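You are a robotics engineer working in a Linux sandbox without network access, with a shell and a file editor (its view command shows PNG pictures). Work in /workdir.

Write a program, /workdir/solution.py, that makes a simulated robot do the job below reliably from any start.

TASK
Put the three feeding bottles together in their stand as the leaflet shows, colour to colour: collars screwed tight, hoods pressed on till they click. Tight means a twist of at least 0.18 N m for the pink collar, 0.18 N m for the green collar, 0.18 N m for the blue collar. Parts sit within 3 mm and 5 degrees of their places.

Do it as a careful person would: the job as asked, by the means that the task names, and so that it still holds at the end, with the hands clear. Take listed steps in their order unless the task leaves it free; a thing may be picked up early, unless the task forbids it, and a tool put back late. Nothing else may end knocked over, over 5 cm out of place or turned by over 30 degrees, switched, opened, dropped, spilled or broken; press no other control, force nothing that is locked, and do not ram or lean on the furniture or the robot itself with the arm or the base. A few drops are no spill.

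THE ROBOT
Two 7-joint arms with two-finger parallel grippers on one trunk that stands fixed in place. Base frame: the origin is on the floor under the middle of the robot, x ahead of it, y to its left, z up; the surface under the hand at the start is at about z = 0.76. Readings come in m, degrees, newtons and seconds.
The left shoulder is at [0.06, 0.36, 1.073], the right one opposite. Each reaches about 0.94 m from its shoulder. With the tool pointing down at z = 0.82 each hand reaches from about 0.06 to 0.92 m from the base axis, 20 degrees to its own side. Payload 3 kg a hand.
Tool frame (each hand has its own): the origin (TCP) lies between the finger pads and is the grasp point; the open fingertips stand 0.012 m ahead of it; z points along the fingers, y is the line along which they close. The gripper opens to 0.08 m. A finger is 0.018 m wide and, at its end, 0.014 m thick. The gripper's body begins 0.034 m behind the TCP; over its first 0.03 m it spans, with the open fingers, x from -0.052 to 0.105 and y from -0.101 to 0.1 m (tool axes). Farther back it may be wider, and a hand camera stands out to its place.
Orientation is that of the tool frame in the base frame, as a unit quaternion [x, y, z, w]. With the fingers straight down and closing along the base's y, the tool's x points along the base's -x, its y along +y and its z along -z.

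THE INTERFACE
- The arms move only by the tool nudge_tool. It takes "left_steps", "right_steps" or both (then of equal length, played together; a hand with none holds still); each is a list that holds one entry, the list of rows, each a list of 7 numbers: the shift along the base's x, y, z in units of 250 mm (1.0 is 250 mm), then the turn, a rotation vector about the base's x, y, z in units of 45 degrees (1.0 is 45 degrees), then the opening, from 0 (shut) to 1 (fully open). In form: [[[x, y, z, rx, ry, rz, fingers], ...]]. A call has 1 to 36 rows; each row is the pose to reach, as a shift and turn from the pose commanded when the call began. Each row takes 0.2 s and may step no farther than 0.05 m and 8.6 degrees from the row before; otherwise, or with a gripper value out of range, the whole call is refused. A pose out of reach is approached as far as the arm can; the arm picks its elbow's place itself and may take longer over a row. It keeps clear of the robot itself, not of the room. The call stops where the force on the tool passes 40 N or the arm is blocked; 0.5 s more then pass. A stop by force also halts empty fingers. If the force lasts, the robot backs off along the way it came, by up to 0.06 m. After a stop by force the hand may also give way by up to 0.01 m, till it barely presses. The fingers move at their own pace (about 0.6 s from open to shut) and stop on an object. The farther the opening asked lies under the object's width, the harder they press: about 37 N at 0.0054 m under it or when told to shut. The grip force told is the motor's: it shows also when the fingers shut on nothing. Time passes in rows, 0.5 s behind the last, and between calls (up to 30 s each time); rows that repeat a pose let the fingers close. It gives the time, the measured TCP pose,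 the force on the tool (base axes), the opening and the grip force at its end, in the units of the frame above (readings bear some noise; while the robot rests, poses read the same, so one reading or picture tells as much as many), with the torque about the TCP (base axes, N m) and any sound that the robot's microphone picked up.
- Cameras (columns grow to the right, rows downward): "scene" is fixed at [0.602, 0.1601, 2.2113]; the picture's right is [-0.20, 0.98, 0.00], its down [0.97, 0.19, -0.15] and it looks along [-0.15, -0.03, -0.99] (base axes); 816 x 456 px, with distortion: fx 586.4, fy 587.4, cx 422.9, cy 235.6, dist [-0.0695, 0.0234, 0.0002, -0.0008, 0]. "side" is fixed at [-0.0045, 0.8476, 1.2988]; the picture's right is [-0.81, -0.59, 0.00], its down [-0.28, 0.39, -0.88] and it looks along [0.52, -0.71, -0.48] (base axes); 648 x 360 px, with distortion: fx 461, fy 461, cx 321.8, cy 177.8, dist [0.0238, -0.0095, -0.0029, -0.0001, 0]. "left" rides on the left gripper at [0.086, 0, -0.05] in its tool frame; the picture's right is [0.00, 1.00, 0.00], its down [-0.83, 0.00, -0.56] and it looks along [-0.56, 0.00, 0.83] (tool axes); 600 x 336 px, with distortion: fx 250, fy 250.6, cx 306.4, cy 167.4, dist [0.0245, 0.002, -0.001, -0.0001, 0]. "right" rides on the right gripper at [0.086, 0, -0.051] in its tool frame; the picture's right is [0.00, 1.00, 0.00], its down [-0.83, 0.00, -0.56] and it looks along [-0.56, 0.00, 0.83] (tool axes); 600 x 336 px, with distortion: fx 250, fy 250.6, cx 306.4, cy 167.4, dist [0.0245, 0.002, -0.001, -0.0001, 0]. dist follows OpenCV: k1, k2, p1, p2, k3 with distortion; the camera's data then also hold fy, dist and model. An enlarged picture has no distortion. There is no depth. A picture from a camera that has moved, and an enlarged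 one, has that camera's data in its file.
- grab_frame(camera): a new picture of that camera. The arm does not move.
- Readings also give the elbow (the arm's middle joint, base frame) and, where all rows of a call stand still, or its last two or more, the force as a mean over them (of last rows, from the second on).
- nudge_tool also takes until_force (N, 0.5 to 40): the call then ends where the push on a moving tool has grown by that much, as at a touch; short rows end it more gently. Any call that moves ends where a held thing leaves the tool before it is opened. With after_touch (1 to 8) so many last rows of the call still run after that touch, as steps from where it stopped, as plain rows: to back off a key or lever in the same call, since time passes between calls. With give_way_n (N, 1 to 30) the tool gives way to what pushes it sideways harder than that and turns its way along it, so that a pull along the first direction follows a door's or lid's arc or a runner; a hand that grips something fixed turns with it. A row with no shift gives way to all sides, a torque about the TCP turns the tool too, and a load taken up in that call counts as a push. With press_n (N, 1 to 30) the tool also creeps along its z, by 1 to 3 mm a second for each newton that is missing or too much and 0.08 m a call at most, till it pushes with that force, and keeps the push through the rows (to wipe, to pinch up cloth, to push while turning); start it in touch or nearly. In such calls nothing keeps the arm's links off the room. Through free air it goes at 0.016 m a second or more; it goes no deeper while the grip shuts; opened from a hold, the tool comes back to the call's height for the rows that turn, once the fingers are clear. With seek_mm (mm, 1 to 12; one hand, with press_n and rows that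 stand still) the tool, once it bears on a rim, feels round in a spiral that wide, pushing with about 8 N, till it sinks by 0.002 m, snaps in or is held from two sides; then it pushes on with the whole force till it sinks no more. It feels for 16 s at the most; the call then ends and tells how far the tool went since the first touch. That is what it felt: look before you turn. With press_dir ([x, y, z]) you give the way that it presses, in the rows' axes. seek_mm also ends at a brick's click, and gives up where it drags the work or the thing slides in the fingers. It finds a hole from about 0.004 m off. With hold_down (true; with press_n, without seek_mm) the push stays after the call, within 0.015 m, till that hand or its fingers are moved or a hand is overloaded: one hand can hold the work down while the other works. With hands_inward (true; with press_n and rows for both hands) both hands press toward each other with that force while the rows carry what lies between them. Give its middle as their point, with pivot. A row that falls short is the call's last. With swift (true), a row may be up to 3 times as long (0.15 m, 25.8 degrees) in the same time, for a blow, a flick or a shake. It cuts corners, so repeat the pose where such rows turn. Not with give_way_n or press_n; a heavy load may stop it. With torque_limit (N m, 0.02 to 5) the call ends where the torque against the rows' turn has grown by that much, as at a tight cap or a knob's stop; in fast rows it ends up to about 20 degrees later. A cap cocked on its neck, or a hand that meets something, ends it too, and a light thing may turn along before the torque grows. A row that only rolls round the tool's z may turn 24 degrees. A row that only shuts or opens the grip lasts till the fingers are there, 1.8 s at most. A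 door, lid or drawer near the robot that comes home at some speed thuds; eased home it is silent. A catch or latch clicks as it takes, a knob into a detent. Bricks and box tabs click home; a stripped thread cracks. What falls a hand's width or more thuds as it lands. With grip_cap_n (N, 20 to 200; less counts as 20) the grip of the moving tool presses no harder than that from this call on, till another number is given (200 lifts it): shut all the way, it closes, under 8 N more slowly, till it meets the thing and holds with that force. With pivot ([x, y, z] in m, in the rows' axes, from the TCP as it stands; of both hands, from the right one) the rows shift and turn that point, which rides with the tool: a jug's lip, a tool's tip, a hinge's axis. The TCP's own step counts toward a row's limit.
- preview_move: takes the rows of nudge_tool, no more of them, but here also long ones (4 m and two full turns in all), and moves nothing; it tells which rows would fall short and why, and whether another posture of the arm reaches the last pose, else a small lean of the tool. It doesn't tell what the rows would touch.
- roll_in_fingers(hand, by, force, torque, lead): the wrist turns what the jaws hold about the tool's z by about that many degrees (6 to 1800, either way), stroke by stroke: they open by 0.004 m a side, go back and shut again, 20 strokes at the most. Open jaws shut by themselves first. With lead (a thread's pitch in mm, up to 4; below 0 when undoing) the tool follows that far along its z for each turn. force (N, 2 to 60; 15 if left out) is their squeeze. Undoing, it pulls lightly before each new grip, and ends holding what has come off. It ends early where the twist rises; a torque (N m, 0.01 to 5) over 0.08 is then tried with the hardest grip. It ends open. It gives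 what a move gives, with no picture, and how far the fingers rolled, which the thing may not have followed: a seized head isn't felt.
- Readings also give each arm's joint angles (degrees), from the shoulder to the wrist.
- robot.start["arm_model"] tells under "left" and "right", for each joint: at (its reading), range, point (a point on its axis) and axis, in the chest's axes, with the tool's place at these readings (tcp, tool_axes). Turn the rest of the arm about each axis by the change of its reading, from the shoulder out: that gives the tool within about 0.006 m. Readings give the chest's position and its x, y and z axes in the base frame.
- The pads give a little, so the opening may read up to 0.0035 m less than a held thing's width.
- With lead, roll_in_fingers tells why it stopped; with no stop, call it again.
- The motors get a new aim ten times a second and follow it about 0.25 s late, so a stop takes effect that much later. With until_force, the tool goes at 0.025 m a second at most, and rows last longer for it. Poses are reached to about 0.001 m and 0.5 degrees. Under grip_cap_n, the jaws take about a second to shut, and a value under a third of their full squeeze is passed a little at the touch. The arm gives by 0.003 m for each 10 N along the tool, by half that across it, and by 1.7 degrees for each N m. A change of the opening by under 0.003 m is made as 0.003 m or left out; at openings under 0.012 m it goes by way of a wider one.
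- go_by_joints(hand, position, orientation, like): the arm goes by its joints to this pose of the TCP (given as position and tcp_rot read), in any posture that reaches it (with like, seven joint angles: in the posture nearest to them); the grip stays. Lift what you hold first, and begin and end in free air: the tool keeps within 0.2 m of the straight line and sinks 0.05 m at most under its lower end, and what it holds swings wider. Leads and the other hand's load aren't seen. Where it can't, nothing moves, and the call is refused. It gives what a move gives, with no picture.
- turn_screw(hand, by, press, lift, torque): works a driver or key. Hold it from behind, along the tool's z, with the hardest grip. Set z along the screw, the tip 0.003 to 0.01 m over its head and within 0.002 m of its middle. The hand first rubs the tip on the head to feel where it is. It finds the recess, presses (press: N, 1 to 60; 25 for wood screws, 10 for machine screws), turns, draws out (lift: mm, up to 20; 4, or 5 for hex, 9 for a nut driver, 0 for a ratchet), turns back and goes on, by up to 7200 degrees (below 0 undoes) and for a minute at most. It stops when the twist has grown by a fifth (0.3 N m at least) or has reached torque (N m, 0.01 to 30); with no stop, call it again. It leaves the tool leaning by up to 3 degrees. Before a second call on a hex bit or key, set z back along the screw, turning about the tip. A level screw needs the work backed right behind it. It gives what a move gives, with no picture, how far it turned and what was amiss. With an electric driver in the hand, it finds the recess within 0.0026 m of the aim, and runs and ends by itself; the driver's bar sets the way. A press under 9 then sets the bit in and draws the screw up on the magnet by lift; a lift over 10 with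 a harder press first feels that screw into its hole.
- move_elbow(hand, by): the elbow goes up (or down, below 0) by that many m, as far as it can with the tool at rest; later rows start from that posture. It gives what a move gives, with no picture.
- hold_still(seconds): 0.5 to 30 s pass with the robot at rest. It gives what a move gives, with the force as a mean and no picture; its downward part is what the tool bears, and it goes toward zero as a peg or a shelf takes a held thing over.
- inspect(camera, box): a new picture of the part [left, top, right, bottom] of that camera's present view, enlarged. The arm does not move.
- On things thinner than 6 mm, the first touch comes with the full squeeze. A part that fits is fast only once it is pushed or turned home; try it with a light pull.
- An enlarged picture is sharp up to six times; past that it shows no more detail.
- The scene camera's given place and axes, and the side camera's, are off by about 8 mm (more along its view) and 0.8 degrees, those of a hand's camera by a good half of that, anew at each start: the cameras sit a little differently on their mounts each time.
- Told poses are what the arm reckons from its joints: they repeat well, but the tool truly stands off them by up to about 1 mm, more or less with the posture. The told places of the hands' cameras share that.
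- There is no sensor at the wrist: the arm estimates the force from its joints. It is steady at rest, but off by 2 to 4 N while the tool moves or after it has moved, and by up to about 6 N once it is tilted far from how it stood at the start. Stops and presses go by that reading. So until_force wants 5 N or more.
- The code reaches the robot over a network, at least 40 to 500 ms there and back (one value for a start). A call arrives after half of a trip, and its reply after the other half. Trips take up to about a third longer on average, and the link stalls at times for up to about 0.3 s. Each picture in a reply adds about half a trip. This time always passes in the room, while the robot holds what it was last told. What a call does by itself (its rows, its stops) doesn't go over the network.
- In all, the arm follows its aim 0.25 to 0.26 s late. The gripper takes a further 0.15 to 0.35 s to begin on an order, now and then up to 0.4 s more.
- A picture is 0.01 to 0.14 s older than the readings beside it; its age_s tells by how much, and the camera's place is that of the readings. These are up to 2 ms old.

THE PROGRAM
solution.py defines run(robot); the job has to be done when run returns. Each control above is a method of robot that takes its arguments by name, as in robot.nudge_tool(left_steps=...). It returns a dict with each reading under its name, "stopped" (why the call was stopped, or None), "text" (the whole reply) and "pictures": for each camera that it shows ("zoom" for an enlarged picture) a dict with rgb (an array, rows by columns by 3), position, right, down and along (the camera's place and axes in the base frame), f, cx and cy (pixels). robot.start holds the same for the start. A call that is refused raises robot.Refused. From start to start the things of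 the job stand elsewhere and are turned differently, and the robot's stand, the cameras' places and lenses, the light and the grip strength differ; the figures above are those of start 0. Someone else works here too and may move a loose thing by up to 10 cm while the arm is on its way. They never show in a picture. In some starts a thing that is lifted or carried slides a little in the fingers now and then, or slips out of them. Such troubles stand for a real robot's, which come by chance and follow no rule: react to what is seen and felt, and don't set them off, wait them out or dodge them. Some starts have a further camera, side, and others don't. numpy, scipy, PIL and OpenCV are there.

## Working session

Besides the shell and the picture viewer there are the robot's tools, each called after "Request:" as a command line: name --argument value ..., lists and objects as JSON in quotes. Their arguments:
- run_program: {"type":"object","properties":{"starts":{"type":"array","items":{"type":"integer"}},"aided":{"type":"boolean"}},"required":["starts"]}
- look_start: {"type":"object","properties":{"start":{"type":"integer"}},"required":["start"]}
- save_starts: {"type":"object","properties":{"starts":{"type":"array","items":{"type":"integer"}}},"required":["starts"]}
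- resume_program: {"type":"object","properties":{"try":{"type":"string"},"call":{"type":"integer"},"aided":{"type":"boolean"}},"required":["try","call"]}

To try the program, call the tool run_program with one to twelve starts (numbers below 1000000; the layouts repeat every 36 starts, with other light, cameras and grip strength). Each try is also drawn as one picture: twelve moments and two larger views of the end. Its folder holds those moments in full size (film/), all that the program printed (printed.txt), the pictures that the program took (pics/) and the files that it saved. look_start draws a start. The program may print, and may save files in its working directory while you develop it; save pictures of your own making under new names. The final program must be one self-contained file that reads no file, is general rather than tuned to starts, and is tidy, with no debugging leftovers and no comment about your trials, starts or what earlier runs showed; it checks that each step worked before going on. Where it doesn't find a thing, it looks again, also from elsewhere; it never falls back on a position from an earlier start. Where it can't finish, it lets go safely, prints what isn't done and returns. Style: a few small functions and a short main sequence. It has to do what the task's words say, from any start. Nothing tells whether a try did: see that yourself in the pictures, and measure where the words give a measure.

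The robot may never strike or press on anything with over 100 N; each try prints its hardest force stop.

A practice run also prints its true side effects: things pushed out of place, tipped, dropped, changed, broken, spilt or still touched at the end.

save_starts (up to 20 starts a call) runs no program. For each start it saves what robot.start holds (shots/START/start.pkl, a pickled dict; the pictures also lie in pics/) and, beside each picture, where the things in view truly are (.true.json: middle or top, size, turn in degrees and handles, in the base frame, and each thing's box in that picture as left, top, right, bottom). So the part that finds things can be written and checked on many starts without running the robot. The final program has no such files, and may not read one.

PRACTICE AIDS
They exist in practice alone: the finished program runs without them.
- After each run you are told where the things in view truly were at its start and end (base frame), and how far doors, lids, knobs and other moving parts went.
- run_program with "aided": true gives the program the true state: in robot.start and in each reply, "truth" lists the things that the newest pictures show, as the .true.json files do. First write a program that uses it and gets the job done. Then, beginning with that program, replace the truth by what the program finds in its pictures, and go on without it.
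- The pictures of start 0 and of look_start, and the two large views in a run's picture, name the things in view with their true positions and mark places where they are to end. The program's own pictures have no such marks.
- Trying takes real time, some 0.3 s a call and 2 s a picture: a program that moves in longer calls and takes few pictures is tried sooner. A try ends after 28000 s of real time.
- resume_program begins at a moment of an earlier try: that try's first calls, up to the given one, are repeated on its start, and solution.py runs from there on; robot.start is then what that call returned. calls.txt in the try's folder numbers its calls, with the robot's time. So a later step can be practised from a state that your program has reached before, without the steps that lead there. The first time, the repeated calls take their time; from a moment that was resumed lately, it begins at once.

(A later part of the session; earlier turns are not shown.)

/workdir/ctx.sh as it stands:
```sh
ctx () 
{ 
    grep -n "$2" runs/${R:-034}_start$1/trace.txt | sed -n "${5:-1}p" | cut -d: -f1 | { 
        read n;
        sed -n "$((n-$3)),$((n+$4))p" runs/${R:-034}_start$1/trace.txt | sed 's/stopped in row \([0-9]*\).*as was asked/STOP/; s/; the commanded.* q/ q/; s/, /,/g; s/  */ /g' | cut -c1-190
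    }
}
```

Request:
run_program --starts '[108,109,110,111,112,113,114,115,116,117,118,133]'

```text
start 108: the program ran to its end; ended at 1255 s after 715 calls; force stops 1, the hardest at 40 N; side effects: none; picture: runs/042_start108/film.png
truly, at the start (base frame, m): bottle stand middle [0.559, 0.127, 0.776], turned -82.0 degrees; pink feeding bottle middle [0.473, 0.332, 0.817], turned 20.0 degrees; vent tube middle [0.515, 0.51, 0.775], turned -39.0 degrees; teat middle [0.42, -0.057, 0.782], turned 159.0 degrees; green feeding bottle middle [0.429, 0.214, 0.817], turned -25.0 degrees; vent tube middle [0.34, 0.366, 0.768], turned -126.0 degrees; teat middle [0.386, -0.186, 0.782], turned 40.0 degrees; blue feeding bottle middle [0.418, 0.554, 0.817], turned 87.0 degrees; vent tube middle [0.581, 0.341, 0.771], turned 146.0 degrees; teat middle [0.517, -0.048, 0.782], turned 172.0 degrees; pink collar middle [0.703, -0.19, 0.769], turned 179.0 degrees; pink hood middle [0.401, -0.301, 0.785], turned 138.0 degrees; green collar middle [0.494, -0.148, 0.769], turned -9.0 degrees; green hood middle [0.656, -0.273, 0.785], turned 33.0 degrees; blue collar middle [0.407, 0.092, 0.769], turned -75.0 degrees; blue hood middle [0.578, -0.136, 0.785], turned -48.0 degrees
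truly, at the end (base frame, m): bottle stand middle [0.56, 0.127, 0.776], turned -82.0 degrees; pink feeding bottle middle [0.547, 0.211, 0.827], turned -149.0 degrees; vent tube middle [0.547, 0.211, 0.836], turned -17.0 degrees; teat middle [0.559, 0.127, 0.904], turned 154.0 degrees; green feeding bottle middle [0.559, 0.127, 0.827], turned -33.0 degrees; vent tube middle [0.573, 0.042, 0.836], turned 104.0 degrees; teat middle [0.547, 0.21, 0.904], turned -5.0 degrees; blue feeding bottle middle [0.572, 0.042, 0.827], turned 9.0 degrees; vent tube middle [0.56, 0.126, 0.836], turned 137.0 degrees; teat middle [0.573, 0.042, 0.904], turned 153.0 degrees; pink collar middle [0.547, 0.211, 0.883], turned 163.0 degrees; pink hood middle [0.547, 0.211, 0.91], turned -102.0 degrees; green collar middle [0.559, 0.127, 0.883], turned 62.0 degrees; green hood middle [0.559, 0.127, 0.91], turned 96.0 degrees; blue collar middle [0.572, 0.042, 0.883], turned 3.0 degrees; blue hood middle [0.572, 0.042, 0.91], turned -34.0 degrees
Trouble: the teat is not seen where it was.
The blue collar is tight at 0.61 N m.
The green collar is tight at 0.46 N m.
The pink collar is tight at 0.48 N m.
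real 2300 sim 1255.0

start 109: the program ran to its end; ended at 1174 s after 715 calls; force stops 0; side effects: none; picture: runs/042_start109/film.png
truly, at the start (base frame, m): bottle stand middle [0.564, 0.182, 0.776], turned -103.0 degrees; pink feeding bottle middle [0.448, 0.146, 0.817], turned 1.0 degrees; vent tube middle [0.396, 0.527, 0.771], turned 127.0 degrees; teat middle [0.458, -0.12, 0.782], turned -98.0 degrees; green feeding bottle middle [0.688, 0.489, 0.817], turned 128.0 degrees; vent tube middle [0.513, 0.572, 0.775], turned 31.0 degrees; teat middle [0.361, 0.172, 0.782], turned 155.0 degrees; blue feeding bottle middle [0.591, 0.378, 0.817], turned -34.0 degrees; vent tube middle [0.405, 0.255, 0.771], turned 70.0 degrees; teat middle [0.39, 0.052, 0.782], turned 167.0 degrees; pink collar middle [0.546, -0.12, 0.769], turned -36.0 degrees; pink hood middle [0.387, -0.208, 0.785], turned -92.0 degrees; green collar middle [0.493, -0.023, 0.769], turned -45.0 degrees; green hood middle [0.687, -0.126, 0.785], turned -28.0 degrees; blue collar middle [0.568, -0.336, 0.769], turned 109.0 degrees; blue hood middle [0.523, -0.221, 0.785], turned 105.0 degrees
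truly, at the end (base frame, m): bottle stand middle [0.563, 0.183, 0.776], turned -103.0 degrees; pink feeding bottle middle [0.583, 0.266, 0.827], turned 23.0 degrees; vent tube middle [0.583, 0.266, 0.836], turned 1.0 degrees; teat middle [0.564, 0.183, 0.904], turned 146.0 degrees; green feeding bottle middle [0.564, 0.183, 0.827], turned -26.0 degrees; vent tube middle [0.564, 0.183, 0.836], turned 131.0 degrees; teat middle [0.583, 0.266, 0.904], turned 138.0 degrees; blue feeding bottle middle [0.545, 0.099, 0.827], turned -67.0 degrees; vent tube middle [0.545, 0.1, 0.836], turned -139.0 degrees; teat middle [0.545, 0.1, 0.904], turned 177.0 degrees; pink collar middle [0.583, 0.266, 0.883], turned 54.0 degrees; pink hood middle [0.583, 0.266, 0.91], turned 89.0 degrees; green collar middle [0.564, 0.183, 0.883], turned -78.0 degrees; green hood middle [0.564, 0.183, 0.91], turned -15.0 degrees; blue collar middle [0.545, 0.099, 0.883], turned -115.0 degrees; blue hood middle [0.545, 0.099, 0.91], turned 132.0 degrees
Trouble: the fingers get no hold on the green collar.
The blue collar is tight at 0.48 N m.
The green collar is tight at 0.77 N m.
The pink collar is tight at 0.41 N m.
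real 2215 sim 1174.2

start 110: the program ran to its end; ended at 1323 s after 623 calls; force stops 0; side effects: wh fb bottle blue on the floor; picture: runs/042_start110/film.png
truly, at the start (base frame, m): bottle stand middle [0.566, 0.144, 0.776], turned -86.0 degrees; pink feeding bottle middle [0.523, 0.37, 0.817], turned -110.0 degrees; vent tube middle [0.541, 0.593, 0.771], turned 100.0 degrees; teat middle [0.496, -0.135, 0.782], turned 123.0 degrees; green feeding bottle middle [0.441, 0.233, 0.817], turned 35.0 degrees; vent tube middle [0.663, 0.167, 0.771], turned 1.0 degrees; teat middle [0.455, -0.224, 0.782], turned 37.0 degrees; blue feeding bottle middle [0.444, 0.573, 0.817], turned 82.0 degrees; vent tube middle [0.714, 0.473, 0.771], turned 154.0 degrees; teat middle [0.628, -0.192, 0.782], turned -7.0 degrees; pink collar middle [0.72, -0.169, 0.769], turned -78.0 degrees; pink hood middle [0.483, -0.04, 0.785], turned -155.0 degrees; green collar middle [0.447, 0.131, 0.769], turned -55.0 degrees; green hood middle [0.496, -0.33, 0.785], turned -135.0 degrees; blue collar middle [0.612, -0.315, 0.769], turned 88.0 degrees; blue hood middle [0.641, -0.077, 0.785], turned -63.0 degrees
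truly, at the end (base frame, m): bottle stand middle [0.566, 0.145, 0.776], turned -86.0 degrees; pink feeding bottle middle [0.56, 0.23, 0.827], turned 7.0 degrees; vent tube middle [0.541, 0.593, 0.771], turned 100.0 degrees; teat middle [0.566, 0.144, 0.904], turned 129.0 degrees; green feeding bottle middle [0.567, 0.144, 0.827], turned 11.0 degrees; vent tube middle [0.567, 0.144, 0.836], turned -116.0 degrees; teat middle [0.455, -0.224, 0.782], turned 37.0 degrees; blue feeding bottle middle [-0.172, 0.421, 0.027], turned 91.0 degrees; vent tube middle [0.56, 0.23, 0.836], turned 71.0 degrees; teat middle [0.56, 0.229, 0.904], turned 157.0 degrees; pink collar middle [0.56, 0.23, 0.883], turned -172.0 degrees; pink hood middle [0.56, 0.23, 0.91], turned -141.0 degrees; green collar middle [0.567, 0.144, 0.883], turned 48.0 degrees; green hood middle [0.567, 0.144, 0.91], turned -98.0 degrees; blue collar middle [0.612, -0.315, 0.769], turned 88.0 degrees; blue hood middle [0.641, -0.077, 0.785], turned -63.0 degrees
Trouble: the blue bottle slipped out of the fingers.
Trouble: no bottle for the blue bottle is to be seen.
Trouble: no bottle for the blue bottle is to be seen.
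Trouble: no bottle for the blue bottle is to be seen.
Trouble: no bottle for the blue bottle is to be seen.
Trouble: no bottle for the blue bottle is to be seen.
Trouble: the teat slipped out of the fingers.
The green collar is tight at 0.57 N m.
The pink collar is tight at 0.61 N m.
Not done: the blue bottle lacks its place in its ring and all that comes after.
real 2084 sim 1322.6

start 111: the program ran to its end; ended at 1314 s after 679 calls; force stops 0; side effects: none; picture: runs/042_start111/film.png
truly, at the start (base frame, m): bottle stand middle [0.464, 0.157, 0.776], turned -99.0 degrees; pink feeding bottle middle [0.658, 0.135, 0.817], turned -97.0 degrees; vent tube middle [0.691, 0.586, 0.779], turned -77.0 degrees; teat middle [0.696, -0.178, 0.782], turned 172.0 degrees; green feeding bottle middle [0.637, 0.422, 0.817], turned 155.0 degrees; vent tube middle [0.496, 0.49, 0.775], turned 147.0 degrees; teat middle [0.435, -0.158, 0.782], turned -91.0 degrees; blue feeding bottle middle [0.502, 0.36, 0.817], turned -95.0 degrees; vent tube middle [0.675, 0.305, 0.771], turned -11.0 degrees; teat middle [0.591, 0.125, 0.782], turned 177.0 degrees; pink collar middle [0.662, -0.068, 0.769], turned -142.0 degrees; pink hood middle [0.576, -0.326, 0.785], turned -172.0 degrees; green collar middle [0.65, 0.023, 0.769], turned -155.0 degrees; green hood middle [0.448, -0.085, 0.785], turned 11.0 degrees; blue collar middle [0.691, -0.27, 0.769], turned -84.0 degrees; blue hood middle [0.472, -0.259, 0.785], turned -34.0 degrees
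truly, at the end (base frame, m): bottle stand middle [0.465, 0.155, 0.776], turned -99.0 degrees; pink feeding bottle middle [0.479, 0.238, 0.827], turned -102.0 degrees; vent tube middle [0.464, 0.155, 0.836], turned -76.0 degrees; teat middle [0.464, 0.155, 0.904], turned -165.0 degrees; green feeding bottle middle [0.464, 0.155, 0.827], turned 121.0 degrees; vent tube middle [0.45, 0.071, 0.836], turned -84.0 degrees; teat middle [0.479, 0.239, 0.904], turned -54.0 degrees; blue feeding bottle middle [0.451, 0.071, 0.827], turned -143.0 degrees; vent tube middle [0.479, 0.239, 0.836], turned -86.0 degrees; teat middle [0.451, 0.07, 0.904], turned 155.0 degrees; pink collar middle [0.479, 0.238, 0.883], turned 1.0 degrees; pink hood middle [0.479, 0.238, 0.91], turned -131.0 degrees; green collar middle [0.464, 0.155, 0.883], turned -72.0 degrees; green hood middle [0.464, 0.155, 0.91], turned 28.0 degrees; blue collar middle [0.451, 0.071, 0.883], turned 45.0 degrees; blue hood middle [0.451, 0.071, 0.91], turned -2.0 degrees
The blue collar is tight at 0.36 N m.
The green collar is tight at 0.63 N m.
The pink collar is tight at 0.36 N m.
real 2359 sim 1313.7

start 112: the program ran to its end; ended at 1077 s after 650 calls; force stops 0; side effects: none; picture: runs/042_start112/film.png
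truly, at the start (base frame, m): bottle stand middle [0.475, 0.125, 0.776], turned 83.0 degrees; pink feeding bottle middle [0.538, 0.397, 0.817], turned -168.0 degrees; vent tube middle [0.751, 0.41, 0.771], turned -100.0 degrees; teat middle [0.543, -0.341, 0.782], turned -168.0 degrees; green feeding bottle middle [0.416, 0.32, 0.817], turned -20.0 degrees; vent tube middle [0.614, 0.2, 0.771], turned -96.0 degrees; teat middle [0.595, -0.135, 0.782], turned -160.0 degrees; blue feeding bottle middle [0.441, 0.403, 0.817], turned 176.0 degrees; vent tube middle [0.615, 0.352, 0.771], turned -3.0 degrees; teat middle [0.373, 0.012, 0.782], turned -136.0 degrees; pink collar middle [0.379, -0.087, 0.769], turned 92.0 degrees; pink hood middle [0.744, -0.297, 0.785], turned 157.0 degrees; green collar middle [0.738, -0.143, 0.769], turned -89.0 degrees; green hood middle [0.452, -0.07, 0.785], turned 2.0 degrees; blue collar middle [0.49, -0.161, 0.769], turned -176.0 degrees; blue hood middle [0.609, 0.04, 0.785], turned -42.0 degrees
truly, at the end (base frame, m): bottle stand middle [0.475, 0.126, 0.776], turned 83.0 degrees; pink feeding bottle middle [0.465, 0.041, 0.827], turned 129.0 degrees; vent tube middle [0.486, 0.212, 0.836], turned -80.0 degrees; teat middle [0.486, 0.212, 0.904], turned -115.0 degrees; green feeding bottle middle [0.475, 0.126, 0.827], turned -31.0 degrees; vent tube middle [0.474, 0.126, 0.836], turned -66.0 degrees; teat middle [0.475, 0.126, 0.904], turned -125.0 degrees; blue feeding bottle middle [0.486, 0.212, 0.827], turned 159.0 degrees; vent tube middle [0.464, 0.041, 0.836], turned -163.0 degrees; teat middle [0.464, 0.042, 0.904], turned -147.0 degrees; pink collar middle [0.465, 0.041, 0.883], turned -173.0 degrees; pink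 hood middle [0.465, 0.041, 0.91], turned -156.0 degrees; green collar middle [0.475, 0.126, 0.883], turned 11.0 degrees; green hood middle [0.475, 0.126, 0.91], turned 15.0 degrees; blue collar middle [0.486, 0.212, 0.883], turned -43.0 degrees; blue hood middle [0.486, 0.212, 0.91], turned -12.0 degrees
The blue collar is tight at 0.42 N m.
The green collar is tight at 0.41 N m.
The pink collar is tight at 0.40 N m.
real 2081 sim 1077.2

start 113: the program ran to its end; ended at 1191 s after 635 calls; force stops 0; side effects: none; picture: runs/042_start113/film.png
truly, at the start (base frame, m): bottle stand middle [0.485, 0.15, 0.776], turned -90.0 degrees; pink feeding bottle middle [0.538, 0.401, 0.817], turned 104.0 degrees; vent tube middle [0.334, 0.472, 0.771], turned -163.0 degrees; teat middle [0.366, 0.115, 0.782], turned 102.0 degrees; green feeding bottle middle [0.435, 0.348, 0.817], turned 130.0 degrees; vent tube middle [0.345, 0.342, 0.771], turned -10.0 degrees; teat middle [0.352, 0.012, 0.782], turned -89.0 degrees; blue feeding bottle middle [0.325, 0.196, 0.817], turned -56.0 degrees; vent tube middle [0.626, 0.501, 0.771], turned 73.0 degrees; teat middle [0.574, 0.134, 0.782], turned -127.0 degrees; pink collar middle [0.537, -0.166, 0.769], turned -151.0 degrees; pink hood middle [0.601, -0.34, 0.785], turned 23.0 degrees; green collar middle [0.496, -0.287, 0.769], turned -102.0 degrees; green hood middle [0.562, -0.077, 0.785], turned 86.0 degrees; blue collar middle [0.416, -0.14, 0.769], turned 177.0 degrees; blue hood middle [0.692, -0.15, 0.785], turned 98.0 degrees
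truly, at the end (base frame, m): bottle stand middle [0.484, 0.15, 0.776], turned -90.0 degrees; pink feeding bottle middle [0.484, 0.234, 0.827], turned 65.0 degrees; vent tube middle [0.484, 0.149, 0.836], turned -62.0 degrees; teat middle [0.484, 0.235, 0.904], turned 103.0 degrees; green feeding bottle middle [0.484, 0.149, 0.827], turned 105.0 degrees; vent tube middle [0.483, 0.064, 0.836], turned -83.0 degrees; teat middle [0.483, 0.063, 0.904], turned -85.0 degrees; blue feeding bottle middle [0.483, 0.064, 0.827], turned -82.0 degrees; vent tube middle [0.484, 0.234, 0.836], turned -63.0 degrees; teat middle [0.485, 0.149, 0.904], turned -133.0 degrees; pink collar middle [0.484, 0.234, 0.883], turned -53.0 degrees; pink hood middle [0.484, 0.234, 0.91], turned 72.0 degrees; green collar middle [0.484, 0.149, 0.883], turned 20.0 degrees; green hood middle [0.484, 0.149, 0.91], turned 69.0 degrees; blue collar middle [0.483, 0.064, 0.883], turned -62.0 degrees; blue hood middle [0.483, 0.064, 0.91], turned 127.0 degrees
The blue collar is tight at 0.43 N m.
The green collar is tight at 0.53 N m.
The pink collar is tight at 0.64 N m.
real 2127 sim 1190.0

start 114: the program ran to its end; ended at 1238 s after 720 calls; force stops 0; side effects: none; picture: runs/042_start114/film.png
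truly, at the start (base frame, m): bottle stand middle [0.573, 0.19, 0.776], turned -111.0 degrees; pink feeding bottle middle [0.436, 0.159, 0.817], turned -16.0 degrees; vent tube middle [0.634, 0.561, 0.775], turned -24.0 degrees; teat middle [0.63, 0.003, 0.782], turned 180.0 degrees; green feeding bottle middle [0.825, 0.438, 0.817], turned -178.0 degrees; vent tube middle [0.422, 0.428, 0.771], turned 180.0 degrees; teat middle [0.432, -0.14, 0.782], turned 102.0 degrees; blue feeding bottle middle [0.424, 0.325, 0.817], turned 95.0 degrees; vent tube middle [0.534, 0.476, 0.776], turned -176.0 degrees; teat middle [0.467, -0.037, 0.782], turned 47.0 degrees; pink collar middle [0.724, -0.227, 0.769], turned -162.0 degrees; pink hood middle [0.543, -0.048, 0.785], turned 178.0 degrees; green collar middle [0.633, -0.238, 0.769], turned -118.0 degrees; green hood middle [0.454, -0.337, 0.785], turned -47.0 degrees; blue collar middle [0.758, -0.118, 0.769], turned -83.0 degrees; blue hood middle [0.588, -0.132, 0.785], turned 11.0 degrees
truly, at the end (base frame, m): bottle stand middle [0.575, 0.191, 0.776], turned -111.0 degrees; pink feeding bottle middle [0.606, 0.27, 0.827], turned 7.0 degrees; vent tube middle [0.574, 0.19, 0.836], turned -88.0 degrees; teat middle [0.545, 0.111, 0.904], turned 170.0 degrees; green feeding bottle middle [0.575, 0.191, 0.827], turned 80.0 degrees; vent tube middle [0.607, 0.269, 0.836], turned -10.0 degrees; teat middle [0.607, 0.27, 0.904], turned 179.0 degrees; blue feeding bottle middle [0.544, 0.11, 0.827], turned 70.0 degrees; vent tube middle [0.544, 0.111, 0.836], turned -93.0 degrees; teat middle [0.575, 0.19, 0.904], turned 50.0 degrees; pink collar middle [0.606, 0.27, 0.883], turned -52.0 degrees; pink hood middle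 [0.606, 0.27, 0.91], turned 175.0 degrees; green collar middle [0.575, 0.191, 0.883], turned -30.0 degrees; green hood middle [0.575, 0.191, 0.91], turned 11.0 degrees; blue collar middle [0.544, 0.11, 0.883], turned 16.0 degrees; blue hood middle [0.544, 0.11, 0.91], turned 24.0 degrees
Trouble: the teat does not go home.
The blue collar is tight at 0.40 N m.
The green collar is tight at 0.38 N m.
The pink collar is tight at 0.58 N m.
real 2288 sim 1237.4

start 115: the program ran to its end; ended at 1222 s after 735 calls; force stops 0; side effects: none; picture: runs/042_start115/film.png
truly, at the start (base frame, m): bottle stand middle [0.523, 0.199, 0.776], turned -90.0 degrees; pink feeding bottle middle [0.354, 0.127, 0.817], turned 170.0 degrees; vent tube middle [0.485, 0.378, 0.771], turned -83.0 degrees; teat middle [0.379, -0.206, 0.782], turned 116.0 degrees; green feeding bottle middle [0.423, 0.628, 0.817], turned -23.0 degrees; vent tube middle [0.55, 0.617, 0.771], turned -103.0 degrees; teat middle [0.43, 0.082, 0.782], turned -88.0 degrees; blue feeding bottle middle [0.382, 0.219, 0.817], turned 123.0 degrees; vent tube middle [0.699, 0.473, 0.771], turned -157.0 degrees; teat middle [0.465, -0.22, 0.782], turned -112.0 degrees; pink collar middle [0.497, -0.116, 0.769], turned -93.0 degrees; pink hood middle [0.635, -0.334, 0.785], turned 47.0 degrees; green collar middle [0.359, -0.129, 0.769], turned 114.0 degrees; green hood middle [0.597, -0.206, 0.785], turned 173.0 degrees; blue collar middle [0.332, -0.013, 0.769], turned -89.0 degrees; blue hood middle [0.395, -0.322, 0.785], turned -67.0 degrees
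truly, at the end (base frame, m): bottle stand middle [0.526, 0.2, 0.776], turned -91.0 degrees; pink feeding bottle middle [0.526, 0.285, 0.827], turned 165.0 degrees; vent tube middle [0.526, 0.285, 0.836], turned -13.0 degrees; teat middle [0.526, 0.284, 0.904], turned -79.0 degrees; green feeding bottle middle [0.525, 0.199, 0.827], turned 12.0 degrees; vent tube middle [0.524, 0.114, 0.836], turned -167.0 degrees; blue feeding bottle middle [0.524, 0.114, 0.827], turned 109.0 degrees; vent tube middle [0.526, 0.199, 0.836], turned 32.0 degrees; teat middle [0.526, 0.199, 0.904], turned 4.0 degrees; pink collar middle [0.526, 0.285, 0.883], turned 12.0 degrees; pink hood middle [0.526, 0.285, 0.91], turned 93.0 degrees; green collar middle [0.525, 0.199, 0.883], turned 21.0 degrees; green hood middle [0.525, 0.199, 0.91], turned -160.0 degrees; blue collar middle [0.524, 0.114, 0.883], turned -5.0 degrees; blue hood middle [0.524, 0.114, 0.91], turned 160.0 degrees; drying rack middle [0.455, 0.49, 0.78], turned -90.0 degrees
The blue collar is tight at 0.45 N m.
The green collar is tight at 0.61 N m.
The pink collar is tight at 0.44 N m.
Trouble: the blue hood slipped out of the fingers.
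Trouble: the blue hood slipped out of the fingers.
real 2401 sim 1221.6

start 116: the program ran to its end; ended at 1672 s after 945 calls; force stops 1, the hardest at 40 N; side effects: wh fb teat pink on the floor; wh fb bottle green on the floor; wh fb collar green on the floor; wh fb hood green on the floor; wh fb vent blue on the floor; picture: runs/042_start116/film.png
truly, at the start (base frame, m): bottle stand middle [0.656, 0.104, 0.776], turned -94.0 degrees; pink feeding bottle middle [0.623, 0.311, 0.817], turned 178.0 degrees; vent tube middle [0.507, 0.167, 0.771], turned 108.0 degrees; teat middle [0.533, 0.059, 0.782], turned 37.0 degrees; green feeding bottle middle [0.702, 0.333, 0.817], turned -80.0 degrees; vent tube middle [0.835, 0.486, 0.771], turned -50.0 degrees; teat middle [0.499, -0.399, 0.782], turned 147.0 degrees; blue feeding bottle middle [0.494, 0.265, 0.817], turned 52.0 degrees; vent tube middle [0.587, 0.538, 0.771], turned 54.0 degrees; teat middle [0.785, -0.118, 0.782], turned -82.0 degrees; pink collar middle [0.518, -0.043, 0.769], turned -78.0 degrees; pink hood middle [0.604, -0.121, 0.785], turned 169.0 degrees; green collar middle [0.51, -0.216, 0.769], turned 54.0 degrees; green hood middle [0.619, -0.341, 0.785], turned 12.0 degrees; blue collar middle [0.717, -0.252, 0.769], turned -149.0 degrees; blue hood middle [0.687, -0.103, 0.785], turned -11.0 degrees
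truly, at the end (base frame, m): bottle stand middle [0.657, 0.103, 0.776], turned -94.0 degrees; pink feeding bottle middle [0.652, 0.25, 0.808], turned -150.0 degrees; vent tube middle [0.651, 0.017, 0.836], turned -155.0 degrees; teat middle [0.513, 0.443, 0.026], turned -88.0 degrees; green feeding bottle middle [0.437, 0.441, 0.027], turned 92.0 degrees; vent tube middle [0.65, 0.258, 0.804], turned -118.0 degrees; teat middle [0.638, 0.318, 0.776], turned 17.0 degrees; blue feeding bottle middle [0.651, 0.017, 0.827], turned 30.0 degrees; vent tube middle [0.446, 0.44, 0.026], turned 93.0 degrees; teat middle [0.651, 0.017, 0.904], turned -76.0 degrees; pink collar middle [0.642, 0.3, 0.784], turned 17.0 degrees; pink hood middle [0.604, -0.121, 0.785], turned 169.0 degrees; green collar middle [0.493, 0.443, 0.027], turned 92.0 degrees; green hood middle [0.52, 0.443, 0.027], turned -88.0 degrees; blue collar middle [0.651, 0.017, 0.883], turned -37.0 degrees; blue hood middle [0.651, 0.017, 0.91], turned -20.0 degrees
The blue collar is tight at 0.48 N m.
The green collar is tight at 0.54 N m.
The pink collar is tight at 0.54 N m.
Trouble: stopped in row 1 (right hand): the force on the tool passed its limit at 40 N (the readings are from after the stop); the commanded pose is now the measured one.
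Trouble: something on the table has moved.
Trouble: something on the table has moved.
Trouble: something on the table has moved.
Trouble: there is no room to put the green hood down.
Trouble: there is no room to put the green hood down.
Trouble: there is no room to put the green hood down.
Trouble: there is no room to put the green hood down.
Trouble: there is no room to put the green hood down.
Trouble: there is no room to put the green hood down.
Trouble: there is no room to put the green hood down.
Trouble: there is no room to put the green hood down.
Trouble: the green hood slipped out of the fingers.
Not done: the pink bottle does not stand upright in its ring.
Not done: the pink bottle lacks its hood and all that comes after.
Not done: the green bottle does not stand upright in its ring.
Not done: the green bottle lacks its hood and all that comes after.
real 3562 sim 1672.3

start 117: the program ran to its end; ended at 1096 s after 640 calls; force stops 0; side effects: none; picture: runs/042_start117/film.png
truly, at the start (base frame, m): bottle stand middle [0.512, 0.167, 0.776], turned 94.0 degrees; pink feeding bottle middle [0.356, 0.353, 0.817], turned -47.0 degrees; vent tube middle [0.371, 0.469, 0.775], turned -84.0 degrees; teat middle [0.541, -0.036, 0.782], turned -114.0 degrees; green feeding bottle middle [0.651, 0.48, 0.817], turned 26.0 degrees; vent tube middle [0.473, 0.384, 0.771], turned -29.0 degrees; teat middle [0.436, -0.241, 0.782], turned -146.0 degrees; blue feeding bottle middle [0.378, 0.26, 0.817], turned 15.0 degrees; vent tube middle [0.51, 0.424, 0.771], turned -128.0 degrees; teat middle [0.409, 0.102, 0.782], turned 59.0 degrees; pink collar middle [0.753, -0.171, 0.769], turned 100.0 degrees; pink hood middle [0.336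, -0.129, 0.785], turned -158.0 degrees; green collar middle [0.376, -0.037, 0.769], turned 28.0 degrees; green hood middle [0.333, -0.254, 0.785], turned 51.0 degrees; blue collar middle [0.563, -0.163, 0.769], turned 7.0 degrees; blue hood middle [0.666, -0.292, 0.785], turned 29.0 degrees
truly, at the end (base frame, m): bottle stand middle [0.513, 0.167, 0.776], turned 93.0 degrees; pink feeding bottle middle [0.517, 0.082, 0.827], turned -85.0 degrees; vent tube middle [0.517, 0.081, 0.836], turned 163.0 degrees; teat middle [0.513, 0.167, 0.904], turned -121.0 degrees; green feeding bottle middle [0.513, 0.166, 0.827], turned -11.0 degrees; vent tube middle [0.513, 0.167, 0.836], turned -113.0 degrees; teat middle [0.517, 0.081, 0.904], turned -135.0 degrees; blue feeding bottle middle [0.508, 0.252, 0.827], turned 4.0 degrees; vent tube middle [0.508, 0.252, 0.836], turned 101.0 degrees; teat middle [0.508, 0.252, 0.904], turned 93.0 degrees; pink collar middle [0.517, 0.082, 0.883], turned -111.0 degrees; pink hood middle [0.517, 0.082, 0.91], turned 125.0 degrees; green collar middle [0.513, 0.166, 0.883], turned 109.0 degrees; green hood middle [0.513, 0.166, 0.91], turned 68.0 degrees; blue collar middle [0.508, 0.252, 0.883], turned 133.0 degrees; blue hood middle [0.508, 0.252, 0.91], turned 73.0 degrees
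The blue collar is tight at 0.49 N m.
The green collar is tight at 0.73 N m.
The pink collar is tight at 0.68 N m.
real 2030 sim 1095.7

start 118: the program ran to its end; ended at 1165 s after 703 calls; force stops 6, the hardest at 40 N; side effects: none; picture: runs/042_start118/film.png
truly, at the start (base frame, m): bottle stand middle [0.512, 0.05, 0.776], turned -172.0 degrees; pink feeding bottle middle [0.45, 0.159, 0.817], turned -166.0 degrees; vent tube middle [0.569, 0.504, 0.771], turned 115.0 degrees; teat middle [0.387, -0.07, 0.782], turned 134.0 degrees; green feeding bottle middle [0.556, 0.23, 0.817], turned -72.0 degrees; vent tube middle [0.721, 0.333, 0.771], turned 124.0 degrees; teat middle [0.574, -0.084, 0.782], turned -162.0 degrees; blue feeding bottle middle [0.419, 0.297, 0.817], turned -21.0 degrees; vent tube middle [0.38, 0.502, 0.771], turned 85.0 degrees; teat middle [0.442, -0.319, 0.782], turned 92.0 degrees; pink collar middle [0.49, -0.41, 0.769], turned -54.0 degrees; pink hood middle [0.464, -0.134, 0.785], turned 93.0 degrees; green collar middle [0.498, -0.222, 0.769], turned 30.0 degrees; green hood middle [0.385, -0.435, 0.785], turned -1.0 degrees; blue collar middle [0.591, -0.36, 0.769], turned -55.0 degrees; blue hood middle [0.598, -0.208, 0.785], turned -43.0 degrees
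truly, at the end (base frame, m): bottle stand middle [0.513, 0.05, 0.776], turned -172.0 degrees; pink feeding bottle middle [0.597, 0.06, 0.827], turned -165.0 degrees; vent tube middle [0.428, 0.038, 0.836], turned -142.0 degrees; teat middle [0.512, 0.049, 0.904], turned 132.0 degrees; green feeding bottle middle [0.512, 0.049, 0.827], turned -94.0 degrees; vent tube middle [0.597, 0.06, 0.836], turned -68.0 degrees; teat middle [0.427, 0.038, 0.904], turned -148.0 degrees; blue feeding bottle middle [0.428, 0.038, 0.827], turned -51.0 degrees; vent tube middle [0.512, 0.049, 0.836], turned -42.0 degrees; teat middle [0.597, 0.06, 0.904], turned 117.0 degrees; pink collar middle [0.597, 0.06, 0.883], turned 82.0 degrees; pink hood middle [0.597, 0.06, 0.91], turned 106.0 degrees; green collar middle [0.512, 0.049, 0.883], turned 149.0 degrees; green hood middle [0.512, 0.049, 0.91], turned 60.0 degrees; blue collar middle [0.428, 0.038, 0.883], turned 81.0 degrees; blue hood middle [0.428, 0.038, 0.91], turned -12.0 degrees
Trouble: the teat is not seen where it was.
Trouble: stopped in row 2 (right hand): the force on the tool passed its limit at 40 N (the readings are from after the stop); the commanded pose is now the measured one.
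The blue collar is tight at 0.72 N m.
The green collar is tight at 0.39 N m.
The pink collar is tight at 0.41 N m.
real 2225 sim 1164.9

start 133: the program ran to its end; ended at 1239 s after 723 calls; force stops 1, the hardest at 40 N; side effects: none; picture: runs/042_start133/film.png
truly, at the start (base frame, m): bottle stand middle [0.466, 0.083, 0.776], turned -102.0 degrees; pink feeding bottle middle [0.501, 0.296, 0.817], turned -135.0 degrees; vent tube middle [0.37, 0.449, 0.779], turned -82.0 degrees; teat middle [0.476, -0.215, 0.782], turned -70.0 degrees; green feeding bottle middle [0.301, 0.322, 0.817], turned 98.0 degrees; vent tube middle [0.434, 0.557, 0.771], turned 96.0 degrees; teat middle [0.337, 0.025, 0.782], turned -109.0 degrees; blue feeding bottle middle [0.289, 0.192, 0.817], turned -99.0 degrees; vent tube middle [0.598, 0.439, 0.771], turned 62.0 degrees; teat middle [0.379, -0.092, 0.782], turned 166.0 degrees; pink collar middle [0.572, -0.259, 0.769], turned -171.0 degrees; pink hood middle [0.302, -0.112, 0.785], turned 176.0 degrees; green collar middle [0.286, -0.36, 0.769], turned -9.0 degrees; green hood middle [0.486, -0.338, 0.785], turned -15.0 degrees; blue collar middle [0.335, 0.105, 0.769], turned 96.0 degrees; blue hood middle [0.352, -0.259, 0.785], turned -148.0 degrees
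truly, at the end (base frame, m): bottle stand middle [0.467, 0.083, 0.776], turned -102.0 degrees; pink feeding bottle middle [0.485, 0.166, 0.827], turned -156.0 degrees; vent tube middle [0.485, 0.166, 0.836], turned -33.0 degrees; teat middle [0.468, 0.082, 0.904], turned -71.0 degrees; green feeding bottle middle [0.467, 0.082, 0.827], turned 95.0 degrees; vent tube middle [0.448, -0.001, 0.836], turned -87.0 degrees; teat middle [0.448, -0.001, 0.904], turned -97.0 degrees; blue feeding bottle middle [0.448, -0.001, 0.827], turned -129.0 degrees; vent tube middle [0.467, 0.082, 0.836], turned -55.0 degrees; teat middle [0.485, 0.167, 0.904], turned 162.0 degrees; pink collar middle [0.485, 0.166, 0.883], turned -43.0 degrees; pink hood middle [0.485, 0.166, 0.91], turned 178.0 degrees; green collar middle [0.467, 0.082, 0.883], turned 13.0 degrees; green hood middle [0.467, 0.082, 0.91], turned 28.0 degrees; blue collar middle [0.448, -0.001, 0.883], turned 169.0 degrees; blue hood middle [0.448, -0.001, 0.91], turned -131.0 degrees
Trouble: there is no free way for the arm.
The blue collar is tight at 0.45 N m.
The green collar is tight at 0.83 N m.
The pink collar is tight at 0.64 N m.
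real 2238 sim 1238.4
```

```bash
cd /workdir; . ./ctx.sh; R=042 ctx 116 "!! stopped" 36 22 | grep -v "seen_top\|revised" | cut -c1-200
```

```text
 604 1021.7 == verify right blue
 605 1022.8 r go [0.6535,0.0154,1.0149] F [-3.1,-1.5,-0.6] Tz 0.03 w 0.0704 q [33,30,-1,84,0,66,77]
 606 1022.8 look 96 right verify
 606 1022.8 fit verify blue hood moved [-2.2,0.4,0.0] turned 0.0 match 0.51 [0.651,0.0159,0.9098]
 606 1022.8 == add hood green
 606 1022.8 == pick right green hood cost 0.1 open 0.070
 607 1025.7 r go [0.6176,-0.3425,0.9852] F [-0.7,0.6,0.1] Tz -0.01 w 0.0704 q [3,7,-2,123,0,50,77]
 608 1025.7 look 97 right confirm
 609 1026.8 r jaws [0.6182,-0.3426,0.9852] F [-0.3,-0.6,-1.8] Tz -0.03 w 0.0704 q [4,8,-2,122,0,50,77]
 610 1029.2 r pick [0.6174,-0.3424,0.8401] F [-1.6,-1.9,0.6] Tz -0.04 w 0.0704 q [4,23,-2,126,1,32,77]
 611 1029.2 look 98 right pick
 611 1029.2 fit pick green hood moved [-0.4,1.3,0.0] turned 0.0 match 0.54 [0.6176,-0.3411,0.7848]
 611 1029.2 fit pick green hood moved [0.0,-0.1,-0.0] turned 0.0 match 0.51 [0.6176,-0.3412,0.7847]
 612 1030.2 r pick [0.6174,-0.3411,0.8245] F [-1.4,-1.8,-1.1] Tz 0.1 w 0.0704 q [3,25,-1,125,1,30,75]
 613 1032.6 r pick [0.6182,-0.3412,0.7852] F [-1.6,-0.4,-1.4] Tz 0.08 w 0.0704 q [2,30,0,124,0,25,76]
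 614 1034.5 r jaws [0.6182,-0.3413,0.7853] F [-1.8,-0.5,-1.4] Tz 0.09 w 0.0529 q [2,30,0,124,0,25,76]
 615 1035.7 r rise [0.6182,-0.3409,0.8151] F [-3.4,-2.4,-3.2] Tz 0.1 w 0.0529 q [2,26,0,125,0,28,76]
 615 1035.7 == line_up right green
 616 1038.6 r carry [0.6934,-0.2808,0.8146] F [-1.0,-2.2,-0.6] Tz -0.02 w 0.0529 q [7,36,0,107,0,36,82]
 617 1040.8 r carry [0.6805,-0.1421,0.8156] F [0.0,-1.3,0.0] Tz -0.06 w 0.0529 q [19,39,1,102,-1,39,94]
 618 1041.9 r rise [0.6808,-0.1421,0.856] F [-1.2,-0.3,-2.9] Tz 0.13 w 0.0529 q [19,34,0,103,-1,43,94]
 619 1044.2 r rise [0.6808,-0.1424,0.9301] F [-0.9,1.4,-2.1] Tz -0.02 w 0.0529 q [19,28,0,102,-1,50,94]
 620 1047.0 r carry [0.7395,-0.0134,0.9304] F [-2.5,-0.7,0.4] Tz 0.12 w 0.0529 q [26,48,1,67,-2,65,102]
 621 1048.0 r carry [0.7319,-0.0047,0.9302] F [-2.4,-1.0,-1.6] Tz 0.09 w 0.0529 q [27,47,1,68,-2,64,103]
 622 1049.4 r rise [0.7316,-0.0047,0.9858] F [-1.4,0.1,0.6] Tz 0.03 w 0.0529 q [27,45,1,64,-1,71,103]
 623 1050.9 r go [0.6578,0.1016,0.9864] F [-1.2,0.2,-2.3] Tz 0.1 w 0.0529 q [38,44,0,66,-1,70,83]
 624 1050.9 look 99 right confirm
 625 1050.9 look 100 right line_up
 625 1050.9 fit note_top nipple moved [-1.5,0.6,0.0] turned 0.0 match 0.67 [0.6562,0.1019,0.9096]
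 625 1050.9 fit check_load green hood moved [0.0,-0.4,0.9] turned 0.0 match 0.77 [0.0,-0.0004,0.0256]
 626 1052.4 r line_up [0.6569,0.1011,0.9589] F [-3.0,-1.4,-0.4] Tz 0.02 w 0.0529 q [38,45,0,68,0,67,83]
 626 1052.4 == lower right
 627 1055.3 r touch [0.6571,0.102,0.9109] F [-2.4,-0.3,3.8] Tz 0.04 w 0.0529 q [38,48,0,70,0,62,83]
 627 1055.3 == snap right green ring
 628 1058.1 r press {'press_n': 24,'torque_limit': 2} [0.6584,0.1022,0.9071] F [-5.0,-2.7,17.9] Tz 0.1 -0.04 w 0.0529 heard: snap q [38,48,0,70,0,62,83]
 629 1058.8 r jaws [0.6588,0.1024,0.9073] F [-4.1,-1.6,0.4] Tz 0.12 w 0.0529 stopped in row 1 (right hand): the force on the tool passed its limit at 40 N (the reading q [38,48,0,69,0,62,83]
 629 1058.8 !! stopped in row 1 (right hand): the force on the tool passed its limit at 40 N (the readings are from after the stop); the commanded pose is now the measured one
 629 1058.8 == recover
 630 1060.1 r jaws [0.6589,0.1026,0.906] F [-2.3,0.1,-2.1] Tz 0.14 w 0.0707 q [38,48,0,69,0,62,83]
 631 1061.3 r back_off [0.6588,0.1025,0.9469] F [-3.3,-1.5,-1.5] Tz 0.05 w 0.0707 q [38,46,0,68,0,66,83]
 632 1063.1 r rise [0.659,0.1027,1.047] F [-2.1,-3.1,-0.1] Tz -0.01 w 0.0707 q [38,43,0,58,0,79,83]
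 633 1066.2 r park [0.3795,-0.3099,1.17] F [-0.6,0.4,-1.4] Tz 0.02 w 0.0707 q [8,-36,0,137,2,89,8]
 634 1068.9 l go [0.5202,0.2002,1.1699] F [-1.6,0.9,1.2] Tz -0.21 w 0.0656 q [17,-7,0,111,3,86,18]
 635 1068.9 look 101 left overview
 636 1071.8 l go [0.3703,0.4999,1.1704] F [-4.3,0.7,-0.2] Tz -0.11 w 0.0656 q [-22,-34,0,135,-4,88,-22]
 637 1071.8 look 102 left overview
 638 1074.3 r go [0.5203,-0.2005,1.1707] F [-1.5,-0.9,-0.8] Tz 0.06 w 0.0707 q [17,-7,1,111,3,86,17]
 639 1074.3 look 103 right overview
 640 1076.7 r go [0.3604,-0.0203,1.1696] F [-1.6,-1.2,-1.9] Tz -0.04 w 0.0707 q [44,-15,1,119,8,83,44]
 641 1076.7 look 104 right overview
 642 1078.7 r go [0.3805,-0.3106,1.1697] F [-2.1,-0.9,-1.1] Tz -0.03 w 0.0707 q [8,-36,0,136,2,89,8]
 643 1078.7 look 105 right overview
```

```bash
cd /workdir; . ./ctx.sh; R=042 ctx 110 "!! the blue bottle slipped" 22 1 | grep -v "seen_top\|revised" | cut -c1-150;  R=042 ctx 110 "!! the teat slipped" 8 1 | grep -v "seen_top\|revised" | cut -c1-150
```

```text
 43 116.6 l touch [0.666,0.6047,0.7809] F [-0.9,0.2,-0.2] Tz 0.17 w 0.0066 q [-19,42,-1,105,-42,33,-74]
 44 118.1 l jaws [0.666,0.6047,0.781] F [-0.9,0.2,-0.1] Tz 0.18 w 0.025 q [-19,42,-1,105,-42,33,-74]
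 45 119.8 l rise [0.6654,0.6041,0.8411] F [0.0,-1.1,0.1] Tz 0.05 w 0.025 q [-20,34,1,107,-39,37,-78]
 46 119.8 look 15 left lay_down
 46 119.8 fit lay_down tube moved [1.0,0.9,0.0] turned 1.0 match 0.98 [0.667,0.6013,0.7722]
 47 122.9 l rise [0.6657,0.605,0.9817] F [0.7,-0.7,-2.0] Tz 0.15 w 0.025 q [-22,21,4,107,-31,50,-88]
 47 122.9 == add bottle blue
 47 122.9 == pick left blue bottle cost 0.1 open 0.062
 48 131.1 l go [0.4421,0.5758,1.072] F [-0.9,0.3,-0.5] Tz 0.13 w 0.025 q [-28,-19,-2,139,0,60,-88]
 49 131.1 look 16 left confirm
 50 133.4 l jaws [0.4423,0.5757,1.0721] F [-1.1,0.2,-0.2] Tz 0.13 w 0.0616 q [-28,-19,-2,138,0,60,-88]
 51 136.1 l pick [0.4422,0.5754,0.9272] F [-0.1,-0.6,-0.1] Tz 0.03 w 0.0616 q [-27,-5,-3,148,0,36,-88]
 52 136.1 look 17 left pick
 52 136.1 fit pick blue bottle moved [1.8,-2.3,0.0] turned 0.0 match 0.64 [0.444,0.5732,0.817]
 52 136.1 fit pick blue bottle moved [0.0,-0.1,0.0] turned 0.0 match 0.62 [0.444,0.5731,0.817]
 53 138.1 l pick [0.4436,0.5734,0.9115] F [-0.4,-0.1,0.3] Tz 0.11 w 0.0616 q [-26,-2,-3,149,0,33,-88]
 54 140.8 l pick [0.4446,0.5731,0.8724] F [-0.6,0.0,0.1] Tz -0.01 w 0.0616 q [-26,4,-3,149,0,27,-89]
 55 143.0 l jaws [0.4444,0.5729,0.8724] F [0.6,0.2,0.0] Tz -0.03 w 0.0398 q [-26,4,-3,149,0,27,-89]
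 56 144.6 l rise [0.4446,0.5729,0.9027] F [-0.1,-1.1,0.0] Tz 0.04 w 0.0398 q [-26,-1,-3,149,0,32,-88]
 56 144.6 == line_up left blue
 57 147.8 l rise [0.4442,0.573,0.9419] F [0.9,0.0,0.5] Tz 0.08 w 0.0398 q [-26,-6,-3,148,0,39,-88]
 58 150.7 l carry [0.4425,0.447,0.9417] F [-0.4,0.4,-1.3] Tz 0.03 w 0.0265 stopped in row 6 (left hand): the held thing left the tool q [-21,-14,9,156
 58 150.7 !! the blue bottle slipped out of the fingers
 58 150.7 == recover
 308 690.8 fit pick teat moved [1.3,1.9,0.0] turned 0.0 match 0.87 [0.6291,-0.1907,0.7821]
 308 690.8 fit pick teat moved [0.1,0.1,0.0] turned 0.0 match 0.89 [0.6292,-0.1906,0.7821]
 309 692.8 r pick [0.629,-0.1911,0.8223] F [-0.7,-1.7,1.0] Tz -0.26 w 0.0456 q [16,30,0,118,-1,33,-15]
 310 695.7 r pick [0.6295,-0.1902,0.7821] F [-0.2,0.1,0.4] Tz -0.13 w 0.0456 q [16,35,0,116,-1,29,-15]
 311 698.0 r jaws [0.6296,-0.1904,0.7822] F [-0.6,0.2,0.0] Tz -0.06 w 0.0211 q [16,35,1,116,-1,29,-15]
 312 699.5 r rise [0.6294,-0.1905,0.8122] F [-0.2,-2.9,-0.5] Tz -0.22 w 0.0203 q [16,31,1,117,-1,32,-15]
 312 699.5 == line_up right pink
 313 702.8 r carry [0.5496,-0.1387,0.8123] F [1.1,-1.0,-0.6] Tz -0.11 w 0.0144 stopped in row 6 (right hand): the held thing left the tool q [22,24,2,
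 313 702.8 !! the teat slipped out of the fingers
 313 702.8 == recover
```

```bash
cd /workdir; cat runs/03[489]_*/printed.txt runs/04[12]_*/printed.txt | grep "^Trouble" | sed 's/pink\|green\|blue//g' | cut -c1-80 | sort | uniq -c | sort -rn; grep -h "passed its limit" runs/03[89]_*/trace.txt runs/04[12]_*/trace.txt | grep -v '!!' | awk '{print $4,$5,$6}' | cut -c1-30 | sort | uniq -c;  . ./ctx.sh; R=042 ctx 109 "!! the fingers get no hold" 28 1 | grep -v "seen_top\|revised" | cut -c1-130
```

```text
     29 Trouble: there is no free way for the arm.
     11 Trouble: stopped in row 2 (right hand): the arm was blocked (forearm on somethin
     11 Trouble: no hand can get at the  collar.
      9 Trouble: something on the table has moved.
      8 Trouble: there is no room to put the  hood down.
      8 Trouble: the teat is not seen where it was.
      6 Trouble: stopped in row 2 (right hand): the arm was blocked; the commanded pose 
      5 Trouble: the tube slipped out of the fingers.
      5 Trouble: the fingers missed the tube.
      5 Trouble: the  bottle slipped out of the fingers.
      5 Trouble: stopped in row 3 (right hand): the arm was blocked (forearm on somethin
      5 Trouble: no collar for the  bottle is to be seen.
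      5 Trouble: no bottle for the  bottle is to be seen.
      4 Trouble: the tube does not stay put in the fingers.
      4 Trouble: the part slipped out of the fingers.
      4 Trouble: the  collar slipped out of the fingers.
      4 Trouble: the  collar is not seen where it was.
      4 Trouble: it found no way there; nothing moved.
      3 Trouble: the tube has swung in the fingers.
      3 Trouble: the  hood slipped out of the fingers.
      3 Trouble: the  bottle does not go home.
      3 Trouble: stopped (right hand): the arm was blocked (forearm on something outside
      3 Trouble: no hand can get at the teat.
      2 Trouble: the looks at the stand do not agree.
      2 Trouble: stopped in row 5 (right hand): the arm was blocked; the commanded pose 
      2 Trouble: stopped in row 5 (right hand): the arm was blocked (forearm on somethin
      2 Trouble: stopped (right hand): the arm was blocked; the commanded pose is now th
      1 Trouble: the tube is not seen where it was.
      1 Trouble: the teat slipped out of the fingers.
      1 Trouble: the teat does not go home.
      1 Trouble: the fingers get no hold on the  collar.
      1 Trouble: the  hood is not seen where it was.
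      1 Trouble: the  bottle does not sit right over the  ring.
      1 Trouble: stopped in row 6 (right hand): the arm was blocked; the commanded pose 
      1 Trouble: stopped in row 2 (right hand): the force on the tool passed its limit a
      1 Trouble: stopped in row 2 (left hand): the force on the tool passed its limit at
      1 Trouble: stopped in row 1 (right hand): the force on the tool passed its limit a
      1 Trouble: stopped in row 1 (left hand): the force on the tool passed its limit at
      1 jaws [0.5129, 0.0509,
      1 jaws [0.5783, 0.1181,
      1 jaws [0.6588, 0.1024,
      7 press {'press_n': 20,
      2 press {'press_n': 24,
     23 press {'press_n': 25,
 390 632.3 r take_collar [0.5627,0.1823,0.9035] F [1.2,-0.8,0.0] Tz 0.08 w 0.0657 q [43,45,6,77,-5,58,-110]
 391 634.2 r jaws [0.5627,0.1823,0.9035] F [1.1,-0.9,0.1] Tz 0.08 w 0.0462 q [43,45,6,77,-5,58,-110]
 392 637.1 r press {'press_n': 20,'torque_limit': 1.0} [0.5646,0.1831,0.8996] F [0.6,-3.4,18.9] Tz 0.02 -0.01 w 0.0456 q [61,47,-2
 393 638.1 r jaws [0.5634,0.1822,0.8998] F [0.0,0.4,1.4] Tz 0.05 w 0.0456 q [61,47,-20,77,16,59,44]
 394 639.4 r jaws [0.5627,0.1818,0.8992] F [-0.2,-0.7,1.1] Tz 0.06 w 0.0657 q [61,47,-19,76,16,60,45]
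 395 641.9 r release_collar [0.563,0.1827,0.9024] F [1.1,-0.3,3.1] Tz 0.03 w 0.066 q [40,45,11,77,-9,58,-109]
 396 642.8 r take_collar [0.5631,0.1818,0.9025] F [0.9,0.2,4.7] Tz 0.03 w 0.066 q [40,45,10,77,-9,59,-108]
 397 645.0 r jaws [0.566,0.181,0.9093] F [5.6,-3.0,13.4] Tz 0.1 w 0.0 q [39,45,10,76,-8,59,-108]
 398 645.9 r jaws [0.5671,0.1804,0.9096] F [3.6,-2.0,3.8] Tz 0.13 w 0.0 q [39,45,10,76,-8,60,-108]
 399 647.9 r jaws [0.5673,0.1806,0.9096] F [-0.4,-0.3,-0.5] Tz 0.2 w 0.0663 q [39,45,10,76,-8,60,-108]
 400 648.9 r take_collar [0.5612,0.1814,0.8959] F [-1.8,-1.9,0.3] Tz 0.01 w 0.0663 q [40,46,11,77,-9,58,-108]
 401 650.8 r jaws [0.5609,0.1809,0.8959] F [-1.0,-0.8,-0.1] Tz 0.02 w 0.0 q [39,45,11,77,-9,58,-108]
 402 652.4 r jaws [0.561,0.181,0.8959] F [-1.0,-0.9,-0.2] Tz 0.01 w 0.0663 q [39,45,11,77,-9,58,-108]
 403 653.3 r take_collar [0.5633,0.1823,0.8984] F [-0.7,-1.3,-0.3] Tz 0.02 w 0.0663 q [40,46,11,76,-9,59,-108]
 404 654.9 r jaws [0.5632,0.1822,0.8986] F [-0.5,-2.2,-0.4] Tz 0.01 w 0.0 q [40,46,11,76,-9,59,-108]
 405 656.4 r jaws [0.5632,0.1822,0.8986] F [-0.4,-2.3,-0.5] Tz 0.02 w 0.066 q [40,46,11,76,-9,59,-108]
 406 657.4 r take_collar [0.5631,0.1819,0.8996] F [0.3,-1.0,-0.5] Tz 0.02 w 0.066 q [39,45,11,77,-9,58,-108]
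 407 659.1 r jaws [0.5631,0.1819,0.8996] F [0.3,-1.0,-0.4] Tz 0.03 w 0.0 q [39,45,11,77,-9,58,-108]
 408 660.7 r jaws [0.5631,0.1819,0.8995] F [0.3,-1.0,-0.3] Tz 0.03 w 0.0657 q [39,45,11,77,-9,58,-108]
 409 661.6 r take_collar [0.5635,0.1812,0.8989] F [-0.1,-0.2,-0.5] Tz 0.0 w 0.0657 q [39,46,11,77,-9,59,-108]
 410 663.4 r jaws [0.5634,0.1813,0.8988] F [-0.2,-0.6,-0.9] Tz 0.02 w 0.0 q [39,46,11,77,-9,59,-108]
 411 664.9 r jaws [0.5634,0.1813,0.8988] F [-0.2,-0.5,-1.0] Tz 0.02 w 0.066 q [39,46,11,77,-9,59,-108]
 412 665.9 r take_collar [0.5621,0.1815,0.8985] F [1.2,-1.1,-0.6] Tz 0.01 w 0.066 q [39,46,11,77,-9,59,-108]
 413 667.4 r jaws [0.5622,0.1815,0.8986] F [1.2,-1.1,-0.4] Tz 0.01 w 0.0 q [39,46,11,77,-9,59,-108]
 414 669.0 r jaws [0.5622,0.1815,0.8986] F [1.3,-1.1,-0.5] Tz 0.02 w 0.0663 q [39,46,11,77,-9,59,-108]
 415 669.9 r take_collar [0.5631,0.1821,0.8997] F [-0.1,-1.9,-0.7] Tz 0.05 w 0.0663 q [39,45,11,77,-9,58,-108]
 416 671.5 r jaws [0.563,0.1821,0.8996] F [0.0,-2.0,-0.9] Tz 0.04 w 0.0 q [39,45,11,77,-9,58,-108]
 417 673.4 r jaws [0.563,0.1821,0.8995] F [-0.1,-1.9,-0.8] Tz 0.05 w 0.066 q [39,45,11,77,-9,58,-108]
 417 673.4 !! the fingers get no hold on the green collar
 417 673.4 == recover
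```

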